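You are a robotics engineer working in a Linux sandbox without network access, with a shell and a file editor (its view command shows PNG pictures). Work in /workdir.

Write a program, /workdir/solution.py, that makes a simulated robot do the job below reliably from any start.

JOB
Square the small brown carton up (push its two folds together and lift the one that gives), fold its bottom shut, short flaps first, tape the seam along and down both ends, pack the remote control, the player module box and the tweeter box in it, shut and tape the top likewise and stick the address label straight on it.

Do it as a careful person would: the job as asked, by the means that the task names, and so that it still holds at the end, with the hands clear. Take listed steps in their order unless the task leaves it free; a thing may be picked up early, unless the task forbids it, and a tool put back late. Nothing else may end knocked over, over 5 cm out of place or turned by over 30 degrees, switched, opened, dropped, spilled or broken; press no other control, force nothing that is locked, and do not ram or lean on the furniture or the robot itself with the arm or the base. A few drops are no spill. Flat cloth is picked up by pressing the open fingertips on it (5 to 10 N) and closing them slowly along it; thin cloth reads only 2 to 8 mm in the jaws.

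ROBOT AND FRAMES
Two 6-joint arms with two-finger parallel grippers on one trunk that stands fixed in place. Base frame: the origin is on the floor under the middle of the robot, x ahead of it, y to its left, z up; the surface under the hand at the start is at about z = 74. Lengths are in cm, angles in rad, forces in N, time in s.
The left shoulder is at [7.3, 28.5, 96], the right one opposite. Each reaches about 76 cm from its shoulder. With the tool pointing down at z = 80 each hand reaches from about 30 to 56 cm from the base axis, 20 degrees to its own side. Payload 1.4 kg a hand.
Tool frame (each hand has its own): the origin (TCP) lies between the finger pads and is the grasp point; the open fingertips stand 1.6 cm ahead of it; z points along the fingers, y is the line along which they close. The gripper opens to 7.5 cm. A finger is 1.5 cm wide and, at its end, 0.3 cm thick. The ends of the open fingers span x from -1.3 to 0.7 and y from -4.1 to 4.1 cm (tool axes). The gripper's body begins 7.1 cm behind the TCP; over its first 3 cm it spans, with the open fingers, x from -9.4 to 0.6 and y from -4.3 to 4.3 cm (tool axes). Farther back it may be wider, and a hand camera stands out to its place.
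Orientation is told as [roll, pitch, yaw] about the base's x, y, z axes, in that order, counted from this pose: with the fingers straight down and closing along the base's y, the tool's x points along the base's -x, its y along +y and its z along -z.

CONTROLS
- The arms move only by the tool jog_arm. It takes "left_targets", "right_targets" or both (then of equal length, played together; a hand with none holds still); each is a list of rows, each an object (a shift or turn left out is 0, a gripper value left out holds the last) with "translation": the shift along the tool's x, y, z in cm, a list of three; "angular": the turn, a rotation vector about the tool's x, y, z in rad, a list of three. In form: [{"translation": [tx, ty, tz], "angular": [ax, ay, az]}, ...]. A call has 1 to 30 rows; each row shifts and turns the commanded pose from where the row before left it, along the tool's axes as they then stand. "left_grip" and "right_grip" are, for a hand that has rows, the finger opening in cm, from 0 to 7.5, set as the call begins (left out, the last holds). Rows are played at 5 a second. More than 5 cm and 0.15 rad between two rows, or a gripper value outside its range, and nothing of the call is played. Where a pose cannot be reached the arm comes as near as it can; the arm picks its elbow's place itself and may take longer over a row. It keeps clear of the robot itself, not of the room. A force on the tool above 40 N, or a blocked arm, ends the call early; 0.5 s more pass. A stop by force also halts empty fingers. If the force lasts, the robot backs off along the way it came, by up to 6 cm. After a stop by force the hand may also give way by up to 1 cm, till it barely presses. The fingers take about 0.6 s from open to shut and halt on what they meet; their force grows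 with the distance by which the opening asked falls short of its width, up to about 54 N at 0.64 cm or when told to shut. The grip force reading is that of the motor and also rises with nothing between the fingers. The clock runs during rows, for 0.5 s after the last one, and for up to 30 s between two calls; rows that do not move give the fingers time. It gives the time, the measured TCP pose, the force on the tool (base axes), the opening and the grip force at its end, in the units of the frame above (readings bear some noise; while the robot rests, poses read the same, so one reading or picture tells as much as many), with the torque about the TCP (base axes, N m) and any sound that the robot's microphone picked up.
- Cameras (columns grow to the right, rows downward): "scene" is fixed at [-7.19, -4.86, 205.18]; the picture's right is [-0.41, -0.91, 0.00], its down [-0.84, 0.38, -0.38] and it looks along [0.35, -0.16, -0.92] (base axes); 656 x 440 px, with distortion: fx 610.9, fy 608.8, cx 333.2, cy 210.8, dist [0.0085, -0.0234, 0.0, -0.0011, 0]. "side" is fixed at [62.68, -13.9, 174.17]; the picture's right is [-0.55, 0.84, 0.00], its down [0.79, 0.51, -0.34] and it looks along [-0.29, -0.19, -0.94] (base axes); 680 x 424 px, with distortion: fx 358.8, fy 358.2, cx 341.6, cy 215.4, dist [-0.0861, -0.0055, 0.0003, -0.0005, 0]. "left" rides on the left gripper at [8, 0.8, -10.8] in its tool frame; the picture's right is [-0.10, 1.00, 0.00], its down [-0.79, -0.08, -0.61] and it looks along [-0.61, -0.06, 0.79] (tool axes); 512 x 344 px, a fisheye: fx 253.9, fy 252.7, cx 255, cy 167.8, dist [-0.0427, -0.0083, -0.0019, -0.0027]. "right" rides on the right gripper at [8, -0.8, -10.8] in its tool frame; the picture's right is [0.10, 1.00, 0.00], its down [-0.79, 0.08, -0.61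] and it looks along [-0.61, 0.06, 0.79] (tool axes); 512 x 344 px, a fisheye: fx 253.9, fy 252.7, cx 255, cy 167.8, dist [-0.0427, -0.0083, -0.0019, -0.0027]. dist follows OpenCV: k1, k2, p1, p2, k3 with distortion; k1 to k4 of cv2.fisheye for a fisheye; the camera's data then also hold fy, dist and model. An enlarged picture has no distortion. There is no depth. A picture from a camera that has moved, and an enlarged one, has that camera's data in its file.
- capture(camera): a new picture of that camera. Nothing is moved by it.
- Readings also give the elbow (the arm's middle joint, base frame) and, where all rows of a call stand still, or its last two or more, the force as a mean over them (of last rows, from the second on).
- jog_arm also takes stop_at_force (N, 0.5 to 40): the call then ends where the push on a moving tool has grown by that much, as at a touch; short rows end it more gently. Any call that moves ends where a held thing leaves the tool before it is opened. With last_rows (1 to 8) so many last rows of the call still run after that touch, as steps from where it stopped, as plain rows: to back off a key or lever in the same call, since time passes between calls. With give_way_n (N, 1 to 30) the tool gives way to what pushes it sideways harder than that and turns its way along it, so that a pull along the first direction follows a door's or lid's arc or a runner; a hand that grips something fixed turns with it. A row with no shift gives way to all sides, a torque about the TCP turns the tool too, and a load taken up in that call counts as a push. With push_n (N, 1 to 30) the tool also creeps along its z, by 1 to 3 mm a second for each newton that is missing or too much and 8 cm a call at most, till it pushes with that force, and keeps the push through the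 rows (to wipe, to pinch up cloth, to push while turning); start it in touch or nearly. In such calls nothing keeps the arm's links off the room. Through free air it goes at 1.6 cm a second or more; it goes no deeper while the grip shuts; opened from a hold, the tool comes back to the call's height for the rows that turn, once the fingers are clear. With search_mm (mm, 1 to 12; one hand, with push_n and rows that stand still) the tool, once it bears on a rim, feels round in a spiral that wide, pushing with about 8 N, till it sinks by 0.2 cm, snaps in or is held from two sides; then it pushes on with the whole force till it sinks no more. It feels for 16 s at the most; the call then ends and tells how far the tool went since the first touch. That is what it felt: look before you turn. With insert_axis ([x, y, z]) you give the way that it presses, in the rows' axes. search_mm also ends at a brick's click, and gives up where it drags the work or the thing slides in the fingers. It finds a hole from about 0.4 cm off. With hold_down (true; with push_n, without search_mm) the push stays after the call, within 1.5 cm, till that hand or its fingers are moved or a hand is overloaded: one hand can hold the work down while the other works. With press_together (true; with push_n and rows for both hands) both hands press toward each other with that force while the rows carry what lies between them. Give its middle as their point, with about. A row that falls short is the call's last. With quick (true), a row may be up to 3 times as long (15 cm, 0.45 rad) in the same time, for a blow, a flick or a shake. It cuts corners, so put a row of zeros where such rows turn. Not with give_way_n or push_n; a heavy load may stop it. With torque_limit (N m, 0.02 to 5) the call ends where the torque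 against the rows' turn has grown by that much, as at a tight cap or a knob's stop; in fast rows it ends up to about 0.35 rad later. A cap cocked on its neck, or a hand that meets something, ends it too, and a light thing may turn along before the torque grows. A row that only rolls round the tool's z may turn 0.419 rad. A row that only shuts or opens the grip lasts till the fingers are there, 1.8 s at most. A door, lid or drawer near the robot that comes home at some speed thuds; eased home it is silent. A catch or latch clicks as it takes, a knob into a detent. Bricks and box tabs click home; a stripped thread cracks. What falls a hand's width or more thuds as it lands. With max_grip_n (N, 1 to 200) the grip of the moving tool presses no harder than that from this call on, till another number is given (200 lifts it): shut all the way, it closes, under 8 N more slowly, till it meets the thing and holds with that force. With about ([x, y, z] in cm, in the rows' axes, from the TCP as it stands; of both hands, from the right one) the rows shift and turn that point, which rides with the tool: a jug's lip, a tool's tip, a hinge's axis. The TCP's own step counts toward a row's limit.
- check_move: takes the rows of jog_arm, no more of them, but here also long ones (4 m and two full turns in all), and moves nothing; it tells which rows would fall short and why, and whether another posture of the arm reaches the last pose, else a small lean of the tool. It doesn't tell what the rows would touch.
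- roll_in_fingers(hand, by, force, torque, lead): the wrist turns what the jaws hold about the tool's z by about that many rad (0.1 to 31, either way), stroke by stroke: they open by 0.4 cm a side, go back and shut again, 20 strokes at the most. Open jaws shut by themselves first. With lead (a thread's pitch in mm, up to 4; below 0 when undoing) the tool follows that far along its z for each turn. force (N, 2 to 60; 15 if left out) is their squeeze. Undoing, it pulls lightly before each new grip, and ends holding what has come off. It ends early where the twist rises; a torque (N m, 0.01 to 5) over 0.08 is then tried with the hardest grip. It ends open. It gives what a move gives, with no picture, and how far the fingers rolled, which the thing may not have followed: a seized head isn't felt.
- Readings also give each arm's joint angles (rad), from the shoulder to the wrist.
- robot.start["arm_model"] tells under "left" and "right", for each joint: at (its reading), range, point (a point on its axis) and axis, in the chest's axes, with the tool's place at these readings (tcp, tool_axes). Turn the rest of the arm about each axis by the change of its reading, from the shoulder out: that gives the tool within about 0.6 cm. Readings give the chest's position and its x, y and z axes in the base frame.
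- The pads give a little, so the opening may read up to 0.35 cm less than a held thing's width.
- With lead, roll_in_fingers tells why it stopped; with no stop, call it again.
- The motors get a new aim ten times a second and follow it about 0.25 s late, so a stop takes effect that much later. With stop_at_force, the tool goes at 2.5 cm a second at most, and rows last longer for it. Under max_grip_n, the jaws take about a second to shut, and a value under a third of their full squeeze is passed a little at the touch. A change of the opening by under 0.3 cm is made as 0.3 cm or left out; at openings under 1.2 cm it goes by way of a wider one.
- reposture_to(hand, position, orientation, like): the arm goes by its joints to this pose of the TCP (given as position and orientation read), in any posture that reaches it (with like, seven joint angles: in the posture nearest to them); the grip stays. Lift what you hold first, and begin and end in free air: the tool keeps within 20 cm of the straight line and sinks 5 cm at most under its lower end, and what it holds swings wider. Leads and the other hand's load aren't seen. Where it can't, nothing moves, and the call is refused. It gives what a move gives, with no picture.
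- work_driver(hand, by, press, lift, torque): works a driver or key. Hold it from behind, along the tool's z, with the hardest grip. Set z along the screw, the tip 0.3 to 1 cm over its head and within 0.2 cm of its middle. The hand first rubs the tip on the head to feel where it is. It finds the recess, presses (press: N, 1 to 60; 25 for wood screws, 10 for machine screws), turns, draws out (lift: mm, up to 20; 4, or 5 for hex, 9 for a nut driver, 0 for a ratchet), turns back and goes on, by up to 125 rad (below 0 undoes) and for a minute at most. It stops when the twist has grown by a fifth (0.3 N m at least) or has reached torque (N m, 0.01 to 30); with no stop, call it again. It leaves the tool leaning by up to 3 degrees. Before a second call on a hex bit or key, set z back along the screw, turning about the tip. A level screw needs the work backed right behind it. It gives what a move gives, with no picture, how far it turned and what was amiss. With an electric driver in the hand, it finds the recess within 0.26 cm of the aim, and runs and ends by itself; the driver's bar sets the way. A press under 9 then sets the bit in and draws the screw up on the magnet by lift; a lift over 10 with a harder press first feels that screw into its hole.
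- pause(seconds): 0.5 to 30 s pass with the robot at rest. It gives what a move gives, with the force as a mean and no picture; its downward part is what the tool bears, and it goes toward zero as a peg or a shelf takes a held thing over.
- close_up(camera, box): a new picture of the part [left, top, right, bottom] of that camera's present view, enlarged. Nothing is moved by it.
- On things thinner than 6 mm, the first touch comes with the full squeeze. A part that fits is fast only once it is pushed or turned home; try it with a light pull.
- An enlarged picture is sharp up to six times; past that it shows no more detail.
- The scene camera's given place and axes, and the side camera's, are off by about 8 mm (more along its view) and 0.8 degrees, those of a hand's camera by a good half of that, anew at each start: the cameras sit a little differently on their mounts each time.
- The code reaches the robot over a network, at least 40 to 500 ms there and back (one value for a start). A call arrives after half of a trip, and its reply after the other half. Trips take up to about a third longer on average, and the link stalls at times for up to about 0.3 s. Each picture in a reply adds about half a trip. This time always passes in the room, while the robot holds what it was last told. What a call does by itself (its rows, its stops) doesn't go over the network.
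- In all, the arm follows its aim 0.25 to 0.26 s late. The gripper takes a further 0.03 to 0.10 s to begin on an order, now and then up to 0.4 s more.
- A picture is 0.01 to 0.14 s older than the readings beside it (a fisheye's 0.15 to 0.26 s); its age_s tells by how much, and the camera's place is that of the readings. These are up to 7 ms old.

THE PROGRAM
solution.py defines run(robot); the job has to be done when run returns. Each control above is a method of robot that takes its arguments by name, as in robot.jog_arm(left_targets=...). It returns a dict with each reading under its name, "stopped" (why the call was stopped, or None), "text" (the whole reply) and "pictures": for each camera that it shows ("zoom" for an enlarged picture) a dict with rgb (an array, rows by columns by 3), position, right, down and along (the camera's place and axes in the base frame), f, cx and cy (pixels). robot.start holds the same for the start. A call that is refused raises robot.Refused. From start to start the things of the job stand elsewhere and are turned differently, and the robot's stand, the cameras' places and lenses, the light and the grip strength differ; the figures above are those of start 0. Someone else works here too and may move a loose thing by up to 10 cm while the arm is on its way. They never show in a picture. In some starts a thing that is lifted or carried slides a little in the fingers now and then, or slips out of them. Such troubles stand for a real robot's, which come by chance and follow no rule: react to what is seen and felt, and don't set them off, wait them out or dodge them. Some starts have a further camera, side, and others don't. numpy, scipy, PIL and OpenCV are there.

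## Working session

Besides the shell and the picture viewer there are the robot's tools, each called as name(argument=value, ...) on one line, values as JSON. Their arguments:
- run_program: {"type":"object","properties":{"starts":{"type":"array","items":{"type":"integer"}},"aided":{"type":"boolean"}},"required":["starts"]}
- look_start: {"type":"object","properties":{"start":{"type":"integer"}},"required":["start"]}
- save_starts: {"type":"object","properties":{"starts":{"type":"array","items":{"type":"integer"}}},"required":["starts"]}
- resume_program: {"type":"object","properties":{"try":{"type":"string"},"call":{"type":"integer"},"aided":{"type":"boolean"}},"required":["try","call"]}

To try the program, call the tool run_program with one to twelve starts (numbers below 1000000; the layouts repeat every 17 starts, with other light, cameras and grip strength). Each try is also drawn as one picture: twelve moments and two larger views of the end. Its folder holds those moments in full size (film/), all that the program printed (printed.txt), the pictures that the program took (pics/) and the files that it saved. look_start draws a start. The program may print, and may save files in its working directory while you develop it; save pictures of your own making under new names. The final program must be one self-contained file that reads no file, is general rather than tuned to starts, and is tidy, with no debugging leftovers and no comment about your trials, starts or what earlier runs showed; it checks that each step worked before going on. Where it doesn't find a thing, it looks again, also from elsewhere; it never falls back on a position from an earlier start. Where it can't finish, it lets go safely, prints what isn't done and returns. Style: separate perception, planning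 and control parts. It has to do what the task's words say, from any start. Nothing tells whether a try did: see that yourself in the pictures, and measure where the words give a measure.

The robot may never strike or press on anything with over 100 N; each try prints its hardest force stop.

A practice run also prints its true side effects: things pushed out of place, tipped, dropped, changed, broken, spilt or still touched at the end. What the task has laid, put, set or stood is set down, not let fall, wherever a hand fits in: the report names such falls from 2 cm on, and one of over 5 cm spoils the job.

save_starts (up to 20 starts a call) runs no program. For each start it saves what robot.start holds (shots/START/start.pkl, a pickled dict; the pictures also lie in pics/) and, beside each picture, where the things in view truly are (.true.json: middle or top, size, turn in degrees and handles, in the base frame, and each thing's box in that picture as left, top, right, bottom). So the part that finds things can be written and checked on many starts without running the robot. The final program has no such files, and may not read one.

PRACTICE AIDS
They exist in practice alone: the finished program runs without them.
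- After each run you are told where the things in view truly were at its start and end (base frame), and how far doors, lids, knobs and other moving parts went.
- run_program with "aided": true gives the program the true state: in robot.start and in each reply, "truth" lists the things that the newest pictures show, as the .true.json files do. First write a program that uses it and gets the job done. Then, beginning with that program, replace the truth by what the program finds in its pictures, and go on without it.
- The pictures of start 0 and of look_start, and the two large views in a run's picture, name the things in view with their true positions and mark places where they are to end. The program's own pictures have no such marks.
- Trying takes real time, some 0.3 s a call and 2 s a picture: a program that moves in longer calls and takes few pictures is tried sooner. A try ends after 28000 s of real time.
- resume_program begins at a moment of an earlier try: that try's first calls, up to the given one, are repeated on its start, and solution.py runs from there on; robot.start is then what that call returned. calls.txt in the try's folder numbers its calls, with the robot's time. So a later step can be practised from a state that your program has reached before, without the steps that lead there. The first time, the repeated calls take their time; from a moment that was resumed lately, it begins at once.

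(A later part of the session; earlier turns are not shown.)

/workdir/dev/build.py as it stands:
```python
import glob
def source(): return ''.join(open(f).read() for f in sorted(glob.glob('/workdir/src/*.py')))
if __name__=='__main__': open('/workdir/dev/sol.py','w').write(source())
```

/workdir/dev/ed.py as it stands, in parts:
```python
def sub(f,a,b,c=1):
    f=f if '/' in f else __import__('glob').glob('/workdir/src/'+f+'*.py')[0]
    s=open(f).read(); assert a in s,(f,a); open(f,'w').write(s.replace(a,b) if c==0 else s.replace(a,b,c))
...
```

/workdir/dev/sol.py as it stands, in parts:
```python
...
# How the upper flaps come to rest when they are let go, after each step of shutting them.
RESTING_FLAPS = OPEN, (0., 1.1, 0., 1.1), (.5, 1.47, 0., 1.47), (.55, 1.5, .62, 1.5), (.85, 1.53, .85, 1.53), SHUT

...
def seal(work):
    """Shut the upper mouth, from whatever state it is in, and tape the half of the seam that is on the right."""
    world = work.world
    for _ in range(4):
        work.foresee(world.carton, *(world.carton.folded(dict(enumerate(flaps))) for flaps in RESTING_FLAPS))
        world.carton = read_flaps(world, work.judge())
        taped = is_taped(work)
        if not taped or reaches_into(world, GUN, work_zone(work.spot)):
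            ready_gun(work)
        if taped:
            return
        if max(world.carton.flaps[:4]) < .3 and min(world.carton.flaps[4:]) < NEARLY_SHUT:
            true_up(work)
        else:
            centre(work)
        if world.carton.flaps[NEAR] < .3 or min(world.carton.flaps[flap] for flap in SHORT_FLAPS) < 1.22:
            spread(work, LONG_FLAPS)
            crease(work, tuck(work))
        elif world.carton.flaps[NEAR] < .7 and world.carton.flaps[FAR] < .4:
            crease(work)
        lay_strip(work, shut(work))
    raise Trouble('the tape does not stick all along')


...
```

```bash
cd /workdir && cat dev/harness.py; cat dev/all.sh; cat dev/dry.sh
```

```text
"""dev wrapper: logging, truth, checkpoints"""
import sys,pickle,time,os,traceback,builtins; sys.dont_write_bytecode=True
import sol; from sol import *
np.set_printoptions(precision=1,suppress=True,linewidth=250)
D=np.radians; DEG=np.degrees
class G: sounds=''; tube_n=-99; n=0; truth={}; fresh={}; work=None; step=''; clock=0; keep=True; out=None; verbose=False
def log(*a):
    s=' '.join(f'{x:.2f}' if isinstance(x,(float,np.floating)) else str(x) for x in a)
    s=' '.join(s.replace('[ ','[').replace('[ ','[').replace(' ]',']').replace('. ',' ').replace('.]',']').split())
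    builtins.print(f'{G.n} {s}',file=G.out or open('log.txt','a'))
def walls():
    F=G.fresh
    if 'C right wall' in F and 'C left wall' in F: G.truth.update(F); G.tube_n=G.n
class Proxy:
    def __init__(s,robot): s.r=robot; s.start=robot.start; s.Refused=robot.Refused; s.note(robot.start)
    def __getstate__(s): return {'r':None}
    def note(s,r):
        G.clock=r.get('clock',G.clock)
        if r.get('truth'): G.fresh={t['name'].replace('small brown carton','C').strip():t for t in r.get('truth',[])}; G.truth.update({k:t for k,t in G.fresh.items() if k not in('C right wall','C left wall')}); walls()
    def call(s,name,k):
        G.n+=1; r=getattr(s.r,name)(**k); s.note(r)
        extra=[l.split('(the readings')[0].replace('the arm would meet','meets').replace('stopped in row','stop') for l in r.get('text','').splitlines() if l.strip() and not l.startswith(('clock','left_','right_','chest','left joints','right joints','truth','truly','head pan','stops so far'))]
        extra=[l for l in extra if 'stops so far' not in l]
        if len(extra)==1 and extra[0].startswith('heard') and set(extra[0][7:].split(', '))<={'rip','snap'}: G.sounds+=''.join(w[0] for w in extra[0][7:].split(', '))+'.'; extra=[]
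        if extra and name not in('capture','close_up'): log('TEXT',' / '.join(extra).replace(' hand out of reach, approached as far as the arm can','').replace('; the commanded pose is now the measured one','')[:130])
        if name=='jog_arm':
            a=G.work.arms; pickle.dump((G.n,G.step,dict(a.commands),dict(a.aims),{k:v for k,v in r.items() if k not in('pictures','text','truth')},list(a.loads),[h for h in HANDS if h+'_targets' in k]),open('hist.pkl','ab')); pickle.dump((G.n,G.fresh),open('truth.pkl','ab'))
        return r
    def jog_arm(s,**k): return s.call('jog_arm',k)
    def capture(s,**k): return s.call('capture',k)
    def close_up(s,**k): return s.call('close_up',k)
    def check_move(s,**k): return s.call('check_move',k)
_pic=Eyes._picture
def _picture(self,camera,data):
    p=_pic(self,camera,data); p.n=G.n
    if G.keep:
        d=dict(data); d['rgb']=cv2.imencode('.png',data['rgb'])[1]
        pickle.dump(dict(n=G.n,step=G.step,camera=camera,data=d,readings={k:v for k,v in self.arms.readings.items() if k not in('pictures','text','truth')},loads=dict(p.loads),bent=p.joints,truth=dict(G.truth),fresh=list(G.fresh)),open('obs.pkl','ab'))
    return p
Eyes._picture=_picture
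TN={'tape gun':('red tape gun',0,2),'label':('address label',90,1),'remote control':('remote control',90,1),'player module box':('player module box',0,1),'tweeter box':('tweeter box',0,.5)}
def angles():
    nm=lambda k:''.join('K' if w=='back' else w[0].upper() if i==0 else w[0] for i,w in enumerate(k.split()[1:3]))
    return ' '.join(f"{nm(k)}{t['now']:.0f}" for k,t in sorted(G.fresh.items()) if 'now' in t and k.startswith('C ') and abs(t['now'])>2.5 and abs(t['now']-90)>1.5 and 'back wall' not in k and 'left wall' not in k and not('wall' in k and abs(t['now']-91)<2))
def tube(T=None):
    T=T or G.truth; c=lambda k:np.array(T['C '+k]['centre'])
    u=unit(c('right wall')-c('left wall')); w=-unit(np.array(T['C right wall']['axis'])); n=unit(np.cross(u,w)); P=at((c('right wall')+c('left wall'))/2); P[:3,:3]=np.column_stack([np.cross(w,n),w,n]); return P
def safe(default):
    def deco(f):
        def g(*a,**k):
            try: return f(*a,**k)
            except Exception as e: log('DEVERR',f.__name__,repr(e)[:60]); return default
        return g
    return deco
@safe(np.zeros(3))
def off(world,name,place=None):
    P=world.place(name) if place is None else place
    if name=='carton' and G.n-G.tube_n<4: T=tube(); c,a,per=origin(T),heading(T),1
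    elif name in TN and TN[name][0] in G.truth: t=G.truth[TN[name][0]]; c,a,per=np.array(t['centre']),D(t['yaw']+TN[name][1]),TN[name][2]
    else: return np.zeros(3)
    return np.r_[(origin(P)-c)[:2],DEG(wrap(heading(P)-a,per*np.pi))]
_rec=sol.recognise; _fc=sol.find_carton
def _recognise(world,name,pictures,cal,within=0):
    old=world.places.get(name); lost=name in world.lost; ok=_rec(world,name,pictures,cal,within)
    if name!='carton':
        e=off(world,name) if ok else None; moved=ok and old is not None and distance(old,world.places[name])[0]>2.5; rev=sys._getframe(2).f_code.co_name=='review'
        if (not ok and within and not rev) or (ok and (norm(e[:2])>(1.5 if rev else .8) or abs(e[2])>(12 if rev else 5) or G.verbose or moved or lost)): log('see',name[:5],'r'*rev+'L'*lost+'*'*(within>99)+(f' moved{distance(old,world.places[name])[0]:.0f}' if moved else '')+(f' rest{rest_of(name,world.places[name])}' if ok and lost else ''),e)
    return ok
def _find_carton(world,states,pictures,cal,anywhere=False):
    c,e=_fc(world,states,pictures,cal,anywhere); o=off(world,'carton',c.foot)
    if G.keep: pickle.dump((G.n,G.step,[getattr(p,'n',0) for p in pictures],states[0],anywhere,world,cal,c,e.support,o),open('fits.pkl','ab'))
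    if G.judging is not None: G.judging.append(round(float(e.support),2))
    elif e.support<.43 or norm(o[:2])>.7 or abs(o[2])>2.5 or G.verbose: log('fit','*'*bool(anywhere),''.join(p.camera[:2] for p in pictures),e.support,o,f'sh{DEG(c.shear):.0f}',*([DEG(c.flaps[:4]).round()] if max(c.flaps[:4])>.1 else []))
    return c,e
sol.recognise=_recognise; sol.find_carton=_find_carton
@safe(None)
def report(name,hands=HANDS):
    a=G.work.arms; R=attitude(G.work.world.carton.foot)
    if G.tube_n==G.n: T=tube(); s=[origin(T)-TABLE_Z*Z,f'y{DEG(heading(T)):.0f} r{DEG(np.arctan2(-T[2,1],T[2,2])):.0f}']
    else: s=[]
    log(name,*s,angles(),*[x for h in hands for x in (h[0],rotate(inverse(R),apply(a.pose(h),TIP)-apply(a.aims[h].pose,TIP)))])
class Stage(dict): pass
_chosen=sol.chosen; _move=Arms.move
def chosen_(ways,numbers):
    out={}
    for name,st in _chosen(ways,numbers).items():
        out[name]=st
        for aims in st.values():
            for a in aims: a.name=name
    return out
def displace_(stages,hand,motion):
    if norm(origin(motion@stages['ready'][hand][0].pose)-origin(stages['ready'][hand][0].pose))>.9: log('displace',origin(motion@stages['ready'][hand][0].pose)-origin(stages['ready'][hand][0].pose),DEG(heading(motion)))
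    for name,ways in stages.items():
        ways[hand]=[replace(a,pose=motion@a.pose) for a in ways[hand]]
        for a in ways[hand]: a.name=name
sol.displace=displace_
def move_(self,ways,*a,**k):
    name=getattr(next(iter(ways.values()))[-1],'name','') if 'grips' not in k else 'grip'
    n=max(map(len,ways.values()))
    if G.pushing: name='push%.1f'%norm(list(ways.values())[-1][-1].wrench[:3])
    if n>1 and G.step+'.'+name in G.split:
        for i in range(n-1): _move(self,{h:w[min(i,len(w)-1):][:1] for h,w in ways.items()},*a,**k); report(' .',ways)
        ways={h:w[-1:] for h,w in ways.items()}
    try: return _move(self,ways,*a,**k)
    finally:
        if name and (name in G.show or 'all' in G.show or G.step in G.show): report(name,ways)
        if getattr(G,'abort',0) and not getattr(G,'dry',0) and G.tube_n==G.n and G.step.startswith('seal') and name in('press','fold','roll','climb','ease','finish'):
            o=off(G.work.world,'carton')
            if norm(o[:2])>5 or abs(o[2])>20: raise RuntimeError('dev abort')
        if name and (name in G.snap or G.step+'.'+name in G.snap): G.work.watch('carton')
sol.chosen=chosen_; Arms.move=move_; G.show=G.snap=G.split=()
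_push=Arms.push
def push_(self,ways,force):
    G.pushing=True
    try: return _push(self,ways,force)
    finally: G.pushing=False
Arms.push=push_; G.pushing=False
def mark(name):
    w=G.work; r=w.arms.readings; w.arms.readings={k:v for k,v in r.items() if k!='pictures'}
    pickle.dump((G.n,w,G.truth),open(f'state_{name}.pkl','wb')); log(f'== {name} t={G.clock:.0f} cpu={time.process_time():.0f}')
def begin(robot,frm=None):
    p=Proxy(robot)
    if frm:
        G.n,w,t=pickle.load(open(f'/workdir/runs/{frm[0]}/state_{frm[1]}.pkl','rb')); G.truth={**t,**G.truth}; w.arms.robot=w.eyes.robot=p
        w.calibration.__dict__.setdefault('surveyed',w.calibration.errors); w.__dict__.setdefault('gun_home',w.world.places[GUN]); w.__dict__.setdefault('outcomes',[]); w.world.__dict__.setdefault('lost',set()); w.__dict__.setdefault('gun_stand',w.world.places[GUN]); w.__dict__.setdefault('immovable',set()); w.__dict__.setdefault('bed',None if w.spot is None else w.spot@shift(y=3))
        if getattr(G,'dry',0): robot.T=dict(w.arms.commands); robot.r.update(w.arms.readings); robot.r.pop('truth',0); robot.r['text']=''
    else: w=Work(p)
    G.work=w; G.robot=p; return w
NAMES='survey room square up1 seal1 about1 seal2 up2 pack1 pack2 pack3 seal3 about2 seal4 label clear'.split()
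def steps(a='survey',b='clear'): return [(n,f) for n,(_,f) in list(zip(NAMES,sol.STEPS))[NAMES.index(a):NAMES.index(b)+1]]
def where(e): return ' '.join(f'{f.name}:{f.lineno}' for f in [f for f in traceback.extract_tb(e.__traceback__) if 'harness' not in f.filename][-6:])
def go(robot,steps,frm=None):
    try:
        w=begin(robot,frm)
        for name,f in steps:
            G.step=name; mark(name)
            if name=='survey': f=sol.survey
            def g(w):
                try: f(w)
                except Trouble as e:
                    log('TROUBLE',str(e)[:18 if 'stopped' in str(e) else 60],where(e).split(' play')[0]); G.troubles+=1
                    if G.troubles>G.patience: raise RuntimeError('dev patience')
                    raise
            if persist(w,g): raise RuntimeError('gave up')
            if not getattr(G,'dry',0) and name not in('survey','room','clear','gun') and (G.sounds or 'done' in G.show): report('done '+G.sounds,()); G.sounds=''
        mark('end')
    except Exception as e:
        log('FAIL',type(e).__name__,str(e)[:150],where(e))
        mark('fail')
G.troubles=0; G.patience=3
_fh=sol.fit_held
def _fit_held(name,held,p,cal):
    r=_fh(name,held,p,cal); d=r@inverse(held); t=G.fresh.get(TN[name][0])
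    e=origin(G.work.arms.pose(p.camera)@r@(GUN_LYING if name==GUN else shift(z=GOODS[name][0][2]/2)))-t['centre'] if t else np.zeros(3)
    if G.keep: pickle.dump((G.n,name,held,cal,r),open('held.pkl','ab'))
    if 'held' in G.show or norm(origin(d))>.7 or norm(rotation_vector(d))>.07 or norm(e)>.9: log('held',name[:4],origin(d)[::2],DEG(rotation_vector(d))[1].round(),e)
    return r
sol.fit_held=_fit_held
_shut0=Arms.shut
def shut_(self,force,*o):
    r=_shut0(self,force,*o)
    if 'width' in G.show: log('width',*[self.opening(h) for h in o],*[self.readings.get(h+'_grip_force') for h in o])
    return r
Arms.shut=shut_
G.judging=None; _judge=Work.judge
def judge_(self):
    G.judging=j=[]; k=len(self.outcomes) or 1
    try: return _judge(self)
    finally:
        G.judging=None; e=off(self.world,'carton')
        if j and (len(j)>1 or max(j)<.47 or norm(e[:2])>.7 or abs(e[2])>2.5 or 'judge' in G.show): log('judge',*j,e)
Work.judge=judge_
from data import true_carton
np.set_printoptions(precision=1,suppress=True,linewidth=250)
_rf=sol.read_flaps
def rf_(world,pictures):
    c=_rf(world,pictures)
    t=safe(c)(true_carton)(G.fresh,c.yaw) if G.n-G.tube_n<1 else c
    if 'flaps' in G.show or max(abs(np.minimum(c.flaps[:4],1.57)-np.minimum(t.flaps[:4],1.57)))>.25 or max(abs(np.subtract(c.flaps,world.carton.flaps)))>.25: log('flaps',DEG(c.flaps[:4]).round(),'true',DEG(t.flaps[:4]).round())
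    return c
sol.read_flaps=rf_
def spy(name):
    f=getattr(sol,name)
    def g(*a):
        r=f(*a); pickle.dump((G.n,name,[x for x in a[:-1]],[p.n for p in a[-1]],[p.pose for p in a[-1]],G.work.calibration,r),open('checks.pkl','ab'))
        if name in G.show: log(name,r)
        return r
    setattr(sol,name,g)
spy('shows_tape'); spy('shows_packed')
_bp=sol.best_place; _choose=sol.choose
def choose_(cal,ways,o,others=None):
    r=_choose(cal,ways,o,others); G.room=r[1]; return r
sol.choose=choose_; _goto=Work.go_to
def goto_(self,ways,numbers,busy=False):
    r=_choose(self.calibration,ways,self.world.obstacles(G.thing),self.arms.balls(OTHER[next(iter(ways))]) if busy else None)[1]
    if r<G.tight: log('tight',G.step,G.thing[:5],list(next(iter(ways.values())).stages)[-2],r,explain(self,ways,G.thing,busy))
    return _goto(self,ways,numbers,busy)
Work.go_to=goto_; G.tight=.4; _appr=Work.approach
def appr_(self,name,*a,**k): G.thing=name; return _appr(self,name,*a,**k)
Work.approach=appr_; _sid=sol.siding
def sid_(cal,w,name,*a):
    t=time.process_time(); h,g=_sid(cal,w,name,*a); log('siding',name[:4],h[0],origin(w.places[name])[:2].round(),origin(g)[:2].round(),'%.0fs'%(time.process_time()-t)); return h,g
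sol.siding=sid_
def auto(robot,last='clear'):
    """from the start, or from the checkpoint that matches robot.start"""
    import glob,re
    t=robot.start.get('clock',0)
    if t<1: return go(robot,steps('survey',last))
    for f in sorted(glob.glob('/workdir/runs/*/log.txt'))[::-1][:150]:
        for n,name,tt in re.findall(r'^(\d+) == (\w+) t=(\d+)',open(f).read(),re.M):
            if abs(t-int(tt))<2.5 and name in NAMES:
                run=f.split('/')[-2]; r=pickle.load(open(f'/workdir/runs/{run}/state_{name}.pkl','rb'))[1].arms.readings
                if all(norm(np.subtract(r[h+'_position'],robot.start[h+'_position']))<.5 for h in HANDS): return go(robot,steps(name,last),frm=(run,name))
    log('FAIL no checkpoint',t)
def explain(w,ways,thing,busy=True):
    o=w.world.obstacles(thing); others=w.arms.balls(OTHER[next(iter(ways))]) if busy and len(ways)==1 else None
    n,room=_choose(w.calibration,ways,o,others); out=[]
    for h,k in n.items():
        W=ways[h]; arm=w.calibration.arm(h); q,r=arm.solve(W.poses[k]); B=arm.balls(q,W.opening,W.load,(1+FLEX)*deflection(h,q,W.wrenches[k]))
        names=[s for s,a in W.stages.items() for _ in a]
        for what,g in (('reach',r[:,None]),('self',clearances(B,Boxes(),None,W.slack)),('obst',clearances(B,o,None,W.slack)),('avoid',clearances(B,Boxes(),None,W.slack,W.avoid)),('other',clearances(B,Boxes(),others,W.slack))):
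            if g.min()<room+.05: i,j=peak(-g); out.append(f'{h[0]}:{what}:{names[i]}{i}@{j}'+(f'/{ball_gaps(others,B[i,j:j+1]).argmin()}:{ball_gaps(others,B[i,j:j+1]).min():.1f}' if what=='other' else '')); break
    return ' '.join(out) or 'pair/swept'
_fcar=sol.fit_carried
def fcar_(world,name,exp,pictures,cal):
    r=_fcar(world,name,exp,pictures,cal); t=G.fresh.get(TN[name][0]); I=inverse(world.carton.foot)
    a=rotate(I,origin(r)-origin(exp))[1]; b=rotate(I,t['centre']-origin(exp@GUN_LYING))[1] if t else 0
    if max(abs(a),abs(b))>.6: log('lineup',a,'true',b)
    return r
sol.fit_carried=fcar_
#!/bin/bash
cd /workdir; python3 dev/build.py
(python3 dev/fake.py 0 1 2 3 4 5 6 7 > tmp/all_a.txt 2>&1 &  python3 dev/fake.py 8 9 10 11 12 13 14 15 16 > tmp/all_b.txt 2>&1; wait)
cat tmp/all_a.txt tmp/all_b.txt | egrep "${1:-FAIL|TROUB|^--|== end|Err|tight|siding}" | sed -E 's/^[0-9]+ //; s/tight //; s/carto //' | cut -c1-130 | uniq | tr '\n' ';' | sed 's/;--/\n/g'
#!/bin/bash
cd /workdir; python3 dev/build.py && python3 dev/fake.py ${@:-0} 2>&1 | egrep -v "^[0-9]+ (F |fit|see)" | tail -${N:-4} | cut -c1-200
```

```bash
cd /workdir && cat dev/ed.py && python3 - <<'E'
import sys; sys.path.insert(0,'dev')
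from ed import *
sub('g4','(.55, 1.5, .62, 1.5)','(.55, 1.5, .5, 1.5)')
sub('g4','world.carton.flaps[FAR] < .4:','world.carton.flaps[FAR] < .2:')
E
time dev/all.sh
```

```text
def sub(f,a,b,c=1):
    f=f if '/' in f else __import__('glob').glob('/workdir/src/'+f+'*.py')[0]
    s=open(f).read(); assert a in s,(f,a); open(f,'w').write(s.replace(a,b) if c==0 else s.replace(a,b,c))
def cut(f,a,b,new):
    """replace from a up to (not including) b"""
    f=f if '/' in f else __import__('glob').glob('/workdir/src/'+f+'*.py')[0]
    s=open(f).read(); i=s.index(a); j=s.index(b,i+1) if b else len(s); open(f,'w').write(s[:i]+new+s[j:])
Still running in the background as job /tmp/bash_jobs.1000/f872fbc3e86c (pid 16913).
```

```bash
cd /workdir && egrep "^--|FAIL|== end" tmp/all_a.txt tmp/all_b.txt | cut -c1-120
```

```text
tmp/all_a.txt:-- 0
tmp/all_a.txt:373 == end t=971 cpu=35
tmp/all_a.txt:-- 1
tmp/all_a.txt:361 == end t=961 cpu=74
tmp/all_a.txt:-- 2
tmp/all_a.txt:363 == end t=925 cpu=121
tmp/all_a.txt:-- 3
tmp/all_a.txt:362 == end t=931 cpu=178
tmp/all_a.txt:-- 4
tmp/all_a.txt:358 == end t=926 cpu=219
tmp/all_a.txt:-- 5
tmp/all_a.txt:377 == end t=1021 cpu=303
tmp/all_a.txt:-- 6
tmp/all_a.txt:371 == end t=961 cpu=339
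tmp/all_a.txt:-- 7
tmp/all_a.txt:379 == end t=970 cpu=406
```

```bash
cd /workdir && tail -n +8 /tmp/bash_jobs.1000/f872fbc3e86c/stdout; cat /tmp/bash_jobs.1000/f872fbc3e86c/stderr
```

```text
-- 0;siding twee r [41 -7] [-3 -69] 0s;siding play r [52 -10] [9 -72] 0s;siding remo r [53 -27] [21 -78] 0s;siding play r [9 -72] [11 -74] 1s;== end t=971 cpu=35
 1;siding twee r [55 -5] [-9 -69] 0s;siding remo r [50 -16] [3 -78] 0s;siding play r [52 10] [37 -36] 1s;== end t=961 cpu=74
 2;siding remo r [49 15] [33 -60] 0s;siding play l [39 40] [41 10] 0s;siding twee l [31 22] [39 8] 1s;== end t=925 cpu=121
 3;siding twee r [38 -11] [-9 -72] 0s;siding play r [52 -24] [42 -48] 0s;siding remo r [50 -2] [29 -52] 1s;== end t=931 cpu=178
 4;siding twee r [36 -1] [-9 -69] 0s;siding remo r [50 3] [37 -2] 1s;siding play l [59 8] [31 -4] 1s;== end t=926 cpu=219
 5;siding play r [47 18] [-3 -69] 0s;siding twee l [52 7] [51 24] 0s;siding remo r [48 -2] [9 -78] 0s;siding twee r [51 24] [1 -70] 5s;== end t=1021 cpu=303
 6;siding remo r [56 -10] [-9 -66] 0s;siding play r [52 -1] [41 -44] 1s;siding twee l [70 -6] [47 -2] 1s;== end t=961 cpu=339
 7;siding twee r [33 -6] [24 -66] 0s;siding remo l [48 -17] [36 3] 0s;room drag 0.26 r:self:drag2@30;siding remo l [36 3] [39 4] 1s;siding play l [49 8] [39 4] 0s;== end t=970 cpu=406
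 8;siding play r [32 -6] [-9 -69] 0s;siding twee l [48 -6] [33 3] 0s;siding remo l [42 7] [43 8] 1s;== end t=927 cpu=57
 9;siding remo l [40 22] [41 10] 1s;siding play l [24 26] [41 10] 1s;siding twee l [32 34] [39 8] 1s;== end t=907 cpu=114
 10;siding remo r [38 -3] [-3 -69] 0s;siding play r [42 12] [41 -36] 1s;siding twee l [58 5] [41 6] 1s;== end t=953 cpu=153
 11;siding play r [40 -0] [-6 -69] 0s;siding remo r [56 -10] [9 -78] 0s;siding twee l [56 10] [43 6] 1s;== end t=966 cpu=190
 12;siding remo l [46 34] [39 8] 1s;siding play l [36 23] [41 10] 0s;siding twee l [35 36] [39 8] 1s;== end t=931 cpu=249
 13;siding remo r [49 -3] [-3 -69] 5s;seal1 leave -0.46 r:self:set_down3@15;seal2 leave -0.46 r:self:set_down3@15;siding play r [55 7] [5 -70] 1s;siding twee l [67 10] [43 2] 1s;seal3 leave -0.46 r:self:set_down3@15;seal4 leave -0.46 r:self:set_down3@15;== end t=958 cpu=287
 14;siding remo r [45 -6] [-9 -69] 0s;siding twee r [56 -20] [30 -78] 0s;siding play r [53 7] [39 -40] 1s;== end t=993 cpu=334
 15;siding play r [30 -4] [54 -33] 0s;siding twee l [42 -5] [39 12] 0s;siding remo r [37 -14] [-3 -75] 0s;up2 lower -0.00 r:obst:leave9@32;siding twee l [39 12] [39 8] 1s;== end t=956 cpu=460
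 16;siding remo r [40 -2] [-3 -69] 0s;siding twee r [48 1] [30 -66] 0s;TROUBLE there is no clear way for the hands make_room:2820 set_aside:2756 put_down:2745 go_to:2501 travel:2556;siding twee r [48 1] [30 -66] 0s;TROUBLE there is no clear way for the hands make_room:2820 set_aside:2756 put_down:2745 go_to:2501 travel:2556;siding twee r [48 1] [30 -66] 0s;TROUBLE there is no clear way for the hands make_room:2820 set_aside:2756 put_down:2745 go_to:2501 travel:2556;siding twee r [48 1] [30 -66] 0s;TROUBLE there is no clear way for the hands make_room:2820 set_aside:2756 put_down:2745 go_to:2501 travel:2556;siding twee r [48 1] [30 -66] 0s;TROUBLE there is no clear way for the hands make_room:2820 set_aside:2756 put_down:2745 go_to:2501 travel:2556;siding twee r [48 1] [30 -66] 0s;TROUBLE there is no clear way for the hands make_room:2820 set_aside:2756 put_down:2745 go_to:2501 travel:2556;siding twee r [48 1] [30 -66] 0s;TROUBLE there is no clear way for the hands make_room:2820 set_aside:2756 put_down:2745 go_to:2501 travel:2556;FAIL RuntimeError dev patience persist:3283;
real	12m7.720s
user	18m33.799s
sys	0m19.842s
```

```bash
cd /workdir && cat src/d3_places.py src/g2_things.py
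```

```text
# =============================================================================
# Planning: where on the table to work
# =============================================================================

ENOUGH = 2.2
# Where the carton is laid down when it is turned over, from the work spot: as a rule, and where room is scarce.
BEDS = shift(y=3), turn(Z, -.5), turn(Z, -.5) @ shift(-4)
# The strokes that turn the carton end for end: the angle reached, and the walls that are pinched.
HALF_TURN = (.87, 0), (2.27, -1), (np.pi, -2)


def best_place(calibration, candidates, likings, plans, obstacles, enough=ENOUGH, most=500):
    """The candidate with the best sum of its liking and of the least room that the plans for it leave.

    Where a plan is a list, the best of these ways counts.
    """
    best = -np.inf, None, None
    for number in np.argsort(-likings)[:most]:
        room, untried = enough, plans(candidates[number])
        while worth(room) + likings[number] > best[0] + .15 and (plan := next(untried, None)):
            room = min(room, max(choose(calibration, ways, obstacles)[1] for ways in (plan if isinstance(plan, list) else [plan])))
        if worth(room) + likings[number] > best[0] + .15:
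            best = worth(room) + likings[number], candidates[number], room
    if best[1] is None or best[2] < -1.5:
        raise Trouble('there is no place with enough room')
    return best[1]


def work_zone(spot):
    """The part of the table that the carton and the hands need at the work spot."""
    return standing(spot @ shift(y=1), vec(33, 29, 20))


def squaring_zone(carton, goal):
    zone = standing(goal, vec(44, 10, 20))
    for foot in blend(carton.foot, goal, [.33, .67, 1]):
        zone += standing(foot, vec(35, 24.5, 20))
    return zone


def footprint(calibration, ways, numbers):
    """The part of the table that is under the low parts of the hands on these ways, or under what they move."""
    points = []
    for hand, number in numbers.items():
        arm = calibration.arm(hand)
        balls = arm.balls(arm.solve(ways[hand].poses[number])[0], ways[hand].opening)
        points += [balls[balls[..., 2] - balls[..., 3] < TABLE_Z + 6][:, :2], ways[hand].swept[:, :2]]
    cells = 4 * np.unique(np.rint(np.concatenate(points) / 4), axis=0)
    return Boxes(shift(*cells.T, TABLE_Z + 3), [[7, 7, 8]] * len(cells))


def reaches_into(world, name, zone, depth=0.):
    return zone.gap(bulk(name, world.places[name]).rim_points()).min() < .1 - depth


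def in_the_way(world, zone, moved=()):
    """The goods that reach into a zone. Those that have been moved out of it may graze it."""
    return [name for name in world.goods() if reaches_into(world, name, zone, name in moved)]


def work_spot(calibration, world):
    """Where both hands can turn, shut and tape the carton, and where they can lay it down."""
    def plans(choice):
        spot, bed = choice
        upended = Carton(*planar(spot), upright=True, flaps=SHUT + OPEN)
        for name in BERTHS:
            yield [stowing(replace(upended, flaps=OPEN + SHUT), hand, name) for hand in HANDS]
        yield tipping(upended, bed)
        yield [raising(upended.rolled().placed(bed), spot, hand) for hand in HANDS]
        for shut in (replace(upended, flaps=SHUT + SHUT), upended):
            yield taping(shut)
            yield creasing(shut.folded({NEAR: 0}))
            yield tucking(shut.folded(dict(enumerate(OPEN))))
            yield creasing_far(shut.folded({NEAR: CREASED, FAR: 0}))
            yield closing_far(shut.folded({NEAR: .55, FAR: .8}))
            yield sliding(shut, spot @ turn(Z, .8), 0)
            yield holding(shut.folded({NEAR: 0, FAR: 0}))
            yield pressing(shut.folded({NEAR: .5}))
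        yield truing(replace(upended, flaps=OPEN + OPEN), spot)

    x, y, yaw = grid(span(28, 44, 2), span(-24, 0, 2), np.radians(span(-105, -80, 5)))
    spots, obstacles = on_table(x, y, yaw), world.obstacles('carton', *GOODS)
    rims = apply(spots[:, None], ring(12.5, 13, vec()) + Z)
    inset = world.inset(rims).min(1)
    fits = (inset > 0) & (obstacles.gap(rims).min(1) > 1)
    likings = .2 * np.minimum(inset, 5) - .04 * abs(x - 39) - .02 * abs(y + 12) - 2 * abs(yaw + 1.62)
    likings = likings[fits] - [.3 * len(in_the_way(world, work_zone(spot))) for spot in spots[fits]]
    return best_place(calibration, [(spot, spot @ bed) for bed in BEDS for spot in spots[fits]],
                      np.concatenate([likings - 2.5 * (bed is not BEDS[0]) for bed in BEDS]), plans, obstacles)


def squaring_spot(calibration, world, spot):
    """Where the flat carton is to lie so that both its folds are in reach; if possible, to be raised from there."""
    carton = world.carton

    def plans(choice):
        near, goal = choice
        tube = replace(carton, shear=QUARTER).placed(goal @ shift(-WIDTH / 2))
        yield squeezing(carton.placed(goal))
        yield [raising(tube, spot, hand) for hand in HANDS] if near else sliding(tube, tube.foot @ shift(5), 0)
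        yield bending(replace(carton, shear=.6).placed(goal @ shift(-1.2)))

    along, across, yaw = grid(span(-14, 14, 2), span(-6, 8, 1), np.radians(span(-40, 15, 5)))
    goals, obstacles = spot @ turn(Z, yaw) @ shift(along, across), world.obstacles('carton', *GOODS)
    rims = np.array([passing(carton.boxes().rim_points(), carton.foot, blend(carton.foot, goal, [1, .67, .33])) for goal in goals])
    fits = (world.inset(rims).min(1) > -3) & (obstacles.gap(rims).min(1) > 1)
    likings = -.04 * np.hypot(along - 7, across) - 1.2 * abs(yaw)
    likings = likings[fits] - [.3 * len(in_the_way(world, squaring_zone(carton, goal) + work_zone(spot))) for goal in goals[fits]]
    return best_place(calibration, list(product((True, False), goals[fits])), np.r_[likings, likings - 3], plans, obstacles, most=1500)[1]


def raising_spot(calibration, world, spot):
    """From where a hand can raise the lying carton; if possible, from where it is."""
    carton, obstacles = world.carton, world.obstacles('carton', *GOODS)

    def plans(goal):
        yield [raising(carton.placed(goal), spot, hand) for hand in HANDS]
        if goal is not goals[0]:
            yield sliding(carton.placed(goal), goal, 0)

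    along, across, yaw = grid(span(-8, 8, 2), span(-3, 7, 2), np.radians(span(-60, 10, 10)))
    goals = [carton.foot, *spot @ turn(Z, yaw) @ shift(along, across)]
    likings = np.r_[1.5, -.04 * np.hypot(along, across - 3) - 1.2 * abs(yaw)]
    return best_place(calibration, goals, likings, plans, obstacles, 1.8)


def siding(calibration, world, name, zone, taker):
    """A hand that can move a thing out of a zone, and a place for it; with a taker, one for that hand to grasp it at."""
    place, obstacles = world.places[name], world.obstacles(name)
    rooms = {hand: choose(calibration, carrying(hand, name, place, place), obstacles)[1] for hand in HANDS}
    hands = [hand for hand in HANDS if rooms[hand] >= min(max(rooms.values()), 1)]

    def plans(choice):
        if taker:
            yield grasping(choice[1], taker, name)
        yield carrying(choice[0], name, place, choice[1])

    def handy(hand):
        return calibration.arm(hand).solve(goals[:, None] @ packing_grip(name, symmetries(name)))[1].max(1) > (.5 if taker else 1.5)

    step = 2 if taker else 3
    goals = on_table(*grid(span(-9, 69, step), span(-78, 42, step), span(0, 2.6, .52)))
    rims = passing(bulk(name, place).rim_points(), footing(name, place), [goals])
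    room = np.minimum(np.minimum((obstacles + TRUNK).gap(rims), world.inset(rims) + .5), zone.gap(rims) + 1.5).min(1)
    fits = (room > 2) & (handy(taker) if taker else True)
    goals, middles = goals[fits], origin(goals[fits])
    likings = (.5 * np.minimum(room[fits], 6) + .2 * np.minimum((TRUNK + bulk(GUN, world.places[GUN])).gap(middles), 15)
               - .01 * distance(place, goals)[0])
    likings = np.concatenate([likings + handy(hand) - .1 * abs(norm((middles - SHOULDER[hand])[:, :2]) - 40) for hand in hands])
    return best_place(calibration, list(product(hands, goals)), likings, plans, obstacles, min(max(rooms.values()), ENOUGH))


def packing_spot(calibration, world, name):
    """Where the carton lets a hand get at one of the goods, and can take it; if possible, where it is."""
    carton, place, obstacles = world.carton, world.places[name], world.obstacles('carton', *GOODS)

    def plans(goal):
        yield [carrying(hand, name, place, place, carton.placed(goal).boxes()) for hand in HANDS]
        yield [stowing(carton.placed(goal), hand, name) for hand in HANDS]
        if goal is not goals[0]:
            yield sliding(carton, goal, 0)

    others = carton.foot @ shift(*grid(span(-12, 12, 3), span(-12, 9, 3)))
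    rims = passing(carton.boxes().rim_points(), carton.foot, [others])
    others = others[(world.inset(rims).min(1) > 0) & (bulk(name, place).gap(rims).min(1) > 2)]
    goals = [carton.foot, *others]
    return best_place(calibration, goals, np.r_[0, -.8 - .04 * distance(carton.foot, others)[0]], plans, obstacles, 1.6)


def gun_stand(calibration, world, zone, place):
    """Where the gun can be slid to from a place, so that the hand can take it the way that taping needs."""
    def plans(goal):
        yield taking_gun(goal)
        yield shifting_gun(place, goal)

    x, y, yaw = grid(span(-12, 16, 4), span(-16, 12, 4), span(-2, 2, .25))
    goals = shift(x, y) @ place @ at(HUB) @ turn(Z, yaw) @ at(-HUB)
    rims, obstacles = passing(bulk(GUN, place).rim_points(), place, [goals]), world.obstacles(GUN)
    fits = np.minimum((obstacles + TRUNK).gap(rims), world.inset(rims)).min(1) > 1
    likings = -.04 * np.hypot(x, y) - .4 * abs(yaw) - .5 * (np.hypot(x, y) + abs(yaw) > 0) - 5 * (zone.gap(rims).min(1) < 1)
    return best_place(calibration, goals[fits], likings[fits], plans, obstacles)


def righting_place(calibration, world):
    """Where the fallen gun can be tipped over; else where it can be dragged for that, or at least into more room."""
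    place, obstacles = world.places[GUN], world.obstacles(GUN)

    def plans(choice):
        kind, goal = choice
        if kind == 1:
            yield righting(goal, righted(goal, footing(GUN, goal)))
        yield righting(place, goal)

    x, y, yaw = grid(span(-15, 15, 5), span(-15, 15, 5), span(-2.4, 2.4, .4))
    feet = shift(x, y) @ footing(GUN, place) @ turn(Z, yaw)
    goals, kinds = np.concatenate([righted(place, feet), *[feet @ inverse(footing(GUN, place)) @ place] * 2]), np.repeat(range(3), len(feet))
    rims = passing(bulk(GUN, place).rim_points(), place, [goals])
    room = np.minimum((obstacles + TRUNK).gap(rims), world.inset(rims) - 1).min(1)
    likings = (.4 * np.minimum(room, 8) - np.tile(.04 * np.hypot(x, y) + .3 * abs(yaw), 3) - 4 * kinds
               - .2 * (kinds == 2) * abs(norm((origin(goals) - SHOULDER[RIGHT])[:, :2]) - 40))
    return best_place(calibration, list(zip(kinds[room > .5], goals[room > .5])), likings[room > .5], plans, obstacles, 1, 1500)[1]


def label_hold(calibration, world):
    """Where the carton is to stand, which hand is to take the label and how, and the half of the lid for it."""
    carton = world.carton

    def plans(choice):
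        spot, grip, half = choice
        yield peeling(world.places['label'], *grip, carton.placed(spot).boxes())
        yield labelling(carton.placed(spot), *grip, half)

    spots = [carton.foot] + [spot for spot in carton.foot @ shift([0, -9, 9, -9, 9], [-7, 0, 0, -6, -6])
                             if world.inset(origin(spot)) > 12
                             and choose(calibration, sliding(carton, spot, 0), world.obstacles('carton'))[1] > 1]
    choices = list(product(spots, product(HANDS, (-QUARTER, QUARTER), span(-.6, .6, .2)), (-1, 1)))
    likings = np.array([-3 * abs(skew) - 2 * (spot is not spots[0]) for spot, (_, _, skew), _ in choices])
    return best_place(calibration, choices, likings, plans, world.obstacles('label', 'carton'))


# =============================================================================
# The job: taking things and putting them down
# =============================================================================

GOODS_GRIP, GUN_GRIP, LABEL_GRIP = 12, 200, 15


def load_of(name, foot, opening):
    """A thing as a load in jaws so far open. A box that has tumbled may be held by other faces than usual."""
    if name == GUN:
        return Load(name, foot, HANDLE_WIDTH, place_balls(GUN_LYING, GUN_BALLS), GUN_WEIGHT, apply(GUN_LYING, GUN_BALANCE))
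    length, _, height = size = GOODS[name][0]
    width = size[np.argmin(abs(size - opening))]
    return Load(name, foot, width, np.array([[x, 0, height / 2, 2.4] for x in (2 - length / 2, 0, length / 2 - 2)]), .8)


def pick_up(work, hand, name, plan, busy=False):
    """Take a thing by a plan, whose stages are returned. If it slides in the fingers, it is taken anew."""
    arms, places, blocked = work.arms, work.world.places, []
    for _ in range(4):
        stages = work.approach(name, lambda place: shunning(plan(place), blocked), busy=busy)
        expected, opening = places[name], arms.opening(hand)
        work.play(stages, lower=.25)
        work.glance(name, 0)
        if arms.miss(hand)[2] > .8:
            blocked.append(arms.aims[hand].pose)
        elif distance(expected, places[name])[0] < 1.3:
            held = inverse(arms.aims[hand].pose) @ expected
            arms.loads[hand] = load_of(name, held, arms.shut(GUN_GRIP if name == GUN else GOODS_GRIP, hand))
            if arms.holds(hand):
                work.world.held.add(name)
                work.world.lost.discard(name)
                work.play(stages, lift=.4)
                if not has_slid(work.regard(hand), held):
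                    return stages
                put_down(work, hand, expected, busy)
                continue
            work.release(hand, places[name], opening)
        work.play(stages, ready=1)
        work.review()
        work.glance('carton')
        work.world.lost.add(name)
        work.look(name, stay=busy)
    raise Trouble(f'the {name} cannot be picked up')


def has_slid(load, before):
    apart, turned = distance(inverse(before), inverse(load.pose))
    return max(apart, 8 * turned) > (1.3 if load.name == GUN else 2.4)


def put_down(work, hand, place, busy=False):
    work.go_to(laying(hand, work.regard(hand), place), {hand: 0}, busy)
    stages = chosen(laying(hand, work.regard(hand), place), {hand: 0})
    work.play(stages, set_down=.4)
    work.release(hand, place, work.arms.opening(hand) + 2.4)
    work.play(stages, leave=.7)


def set_aside(work, name, zone=Boxes(), taker=None):
    hand, goal = siding(work.calibration, work.world, name, zone, taker)
    stages = pick_up(work, hand, name, lambda place: carrying(hand, name, place, goal))
    landing = stages['set_down'][hand][-1].pose @ work.arms.loads[hand].pose
    put_down(work, hand, goal @ turn(Z, np.pi * (landing[:3, 0] @ goal[:3, 0] < 0)) @ RESTS[name][rest_of(name, landing)])


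def make_way(work, name, ways):
    """Set aside the one of the goods that most hinders these ways to work on a thing. Tells whether any did."""
    world = work.world
    numbers, free = choose(work.calibration, ways, world.obstacles(name, *GOODS))
    rooms = {other: work.room(ways, name, *GOODS.keys() - {other}) for other in world.goods() if other not in {name, *work.immovable}}
    if not rooms or min(rooms.values()) > min(free - .5, .5):
        return False
    hindrance, before = min(rooms, key=rooms.get), work.immovable
    work.immovable = before | {name, hindrance}
    set_aside(work, hindrance, footprint(work.calibration, ways, numbers) + work_zone(work.spot))
    work.immovable = before
    return True


def let_go(work):
    """Draw the hands back from whatever they touch, and put back what they still hold. A label has to stay in the hand."""
    arms = work.arms
    for hand in HANDS:
        pose = arms.pose(hand)
        if hand in arms.loads and not arms.holds(hand):
            work.world.lost |= {arms.loads[hand].name} - {'label'}
            work.release(hand, on_table(*planar(pose @ arms.loads[hand].pose)), 2.5)
        arms.move({hand: [pose]}, .5)
        if hand not in arms.loads and .1 < arms.opening(hand) < 1:
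            arms.grip({hand: 2.5})
    for hand in HANDS:
        work.play(work.plan(backing_off(hand, arms.pose(hand), arms.opening(hand))), leave=.5)
        arms.trim(hand)
    for hand, load in list(arms.loads.items()):
        if load.name != 'label':
            put_down(work, hand, work.world.places[load.name])
```

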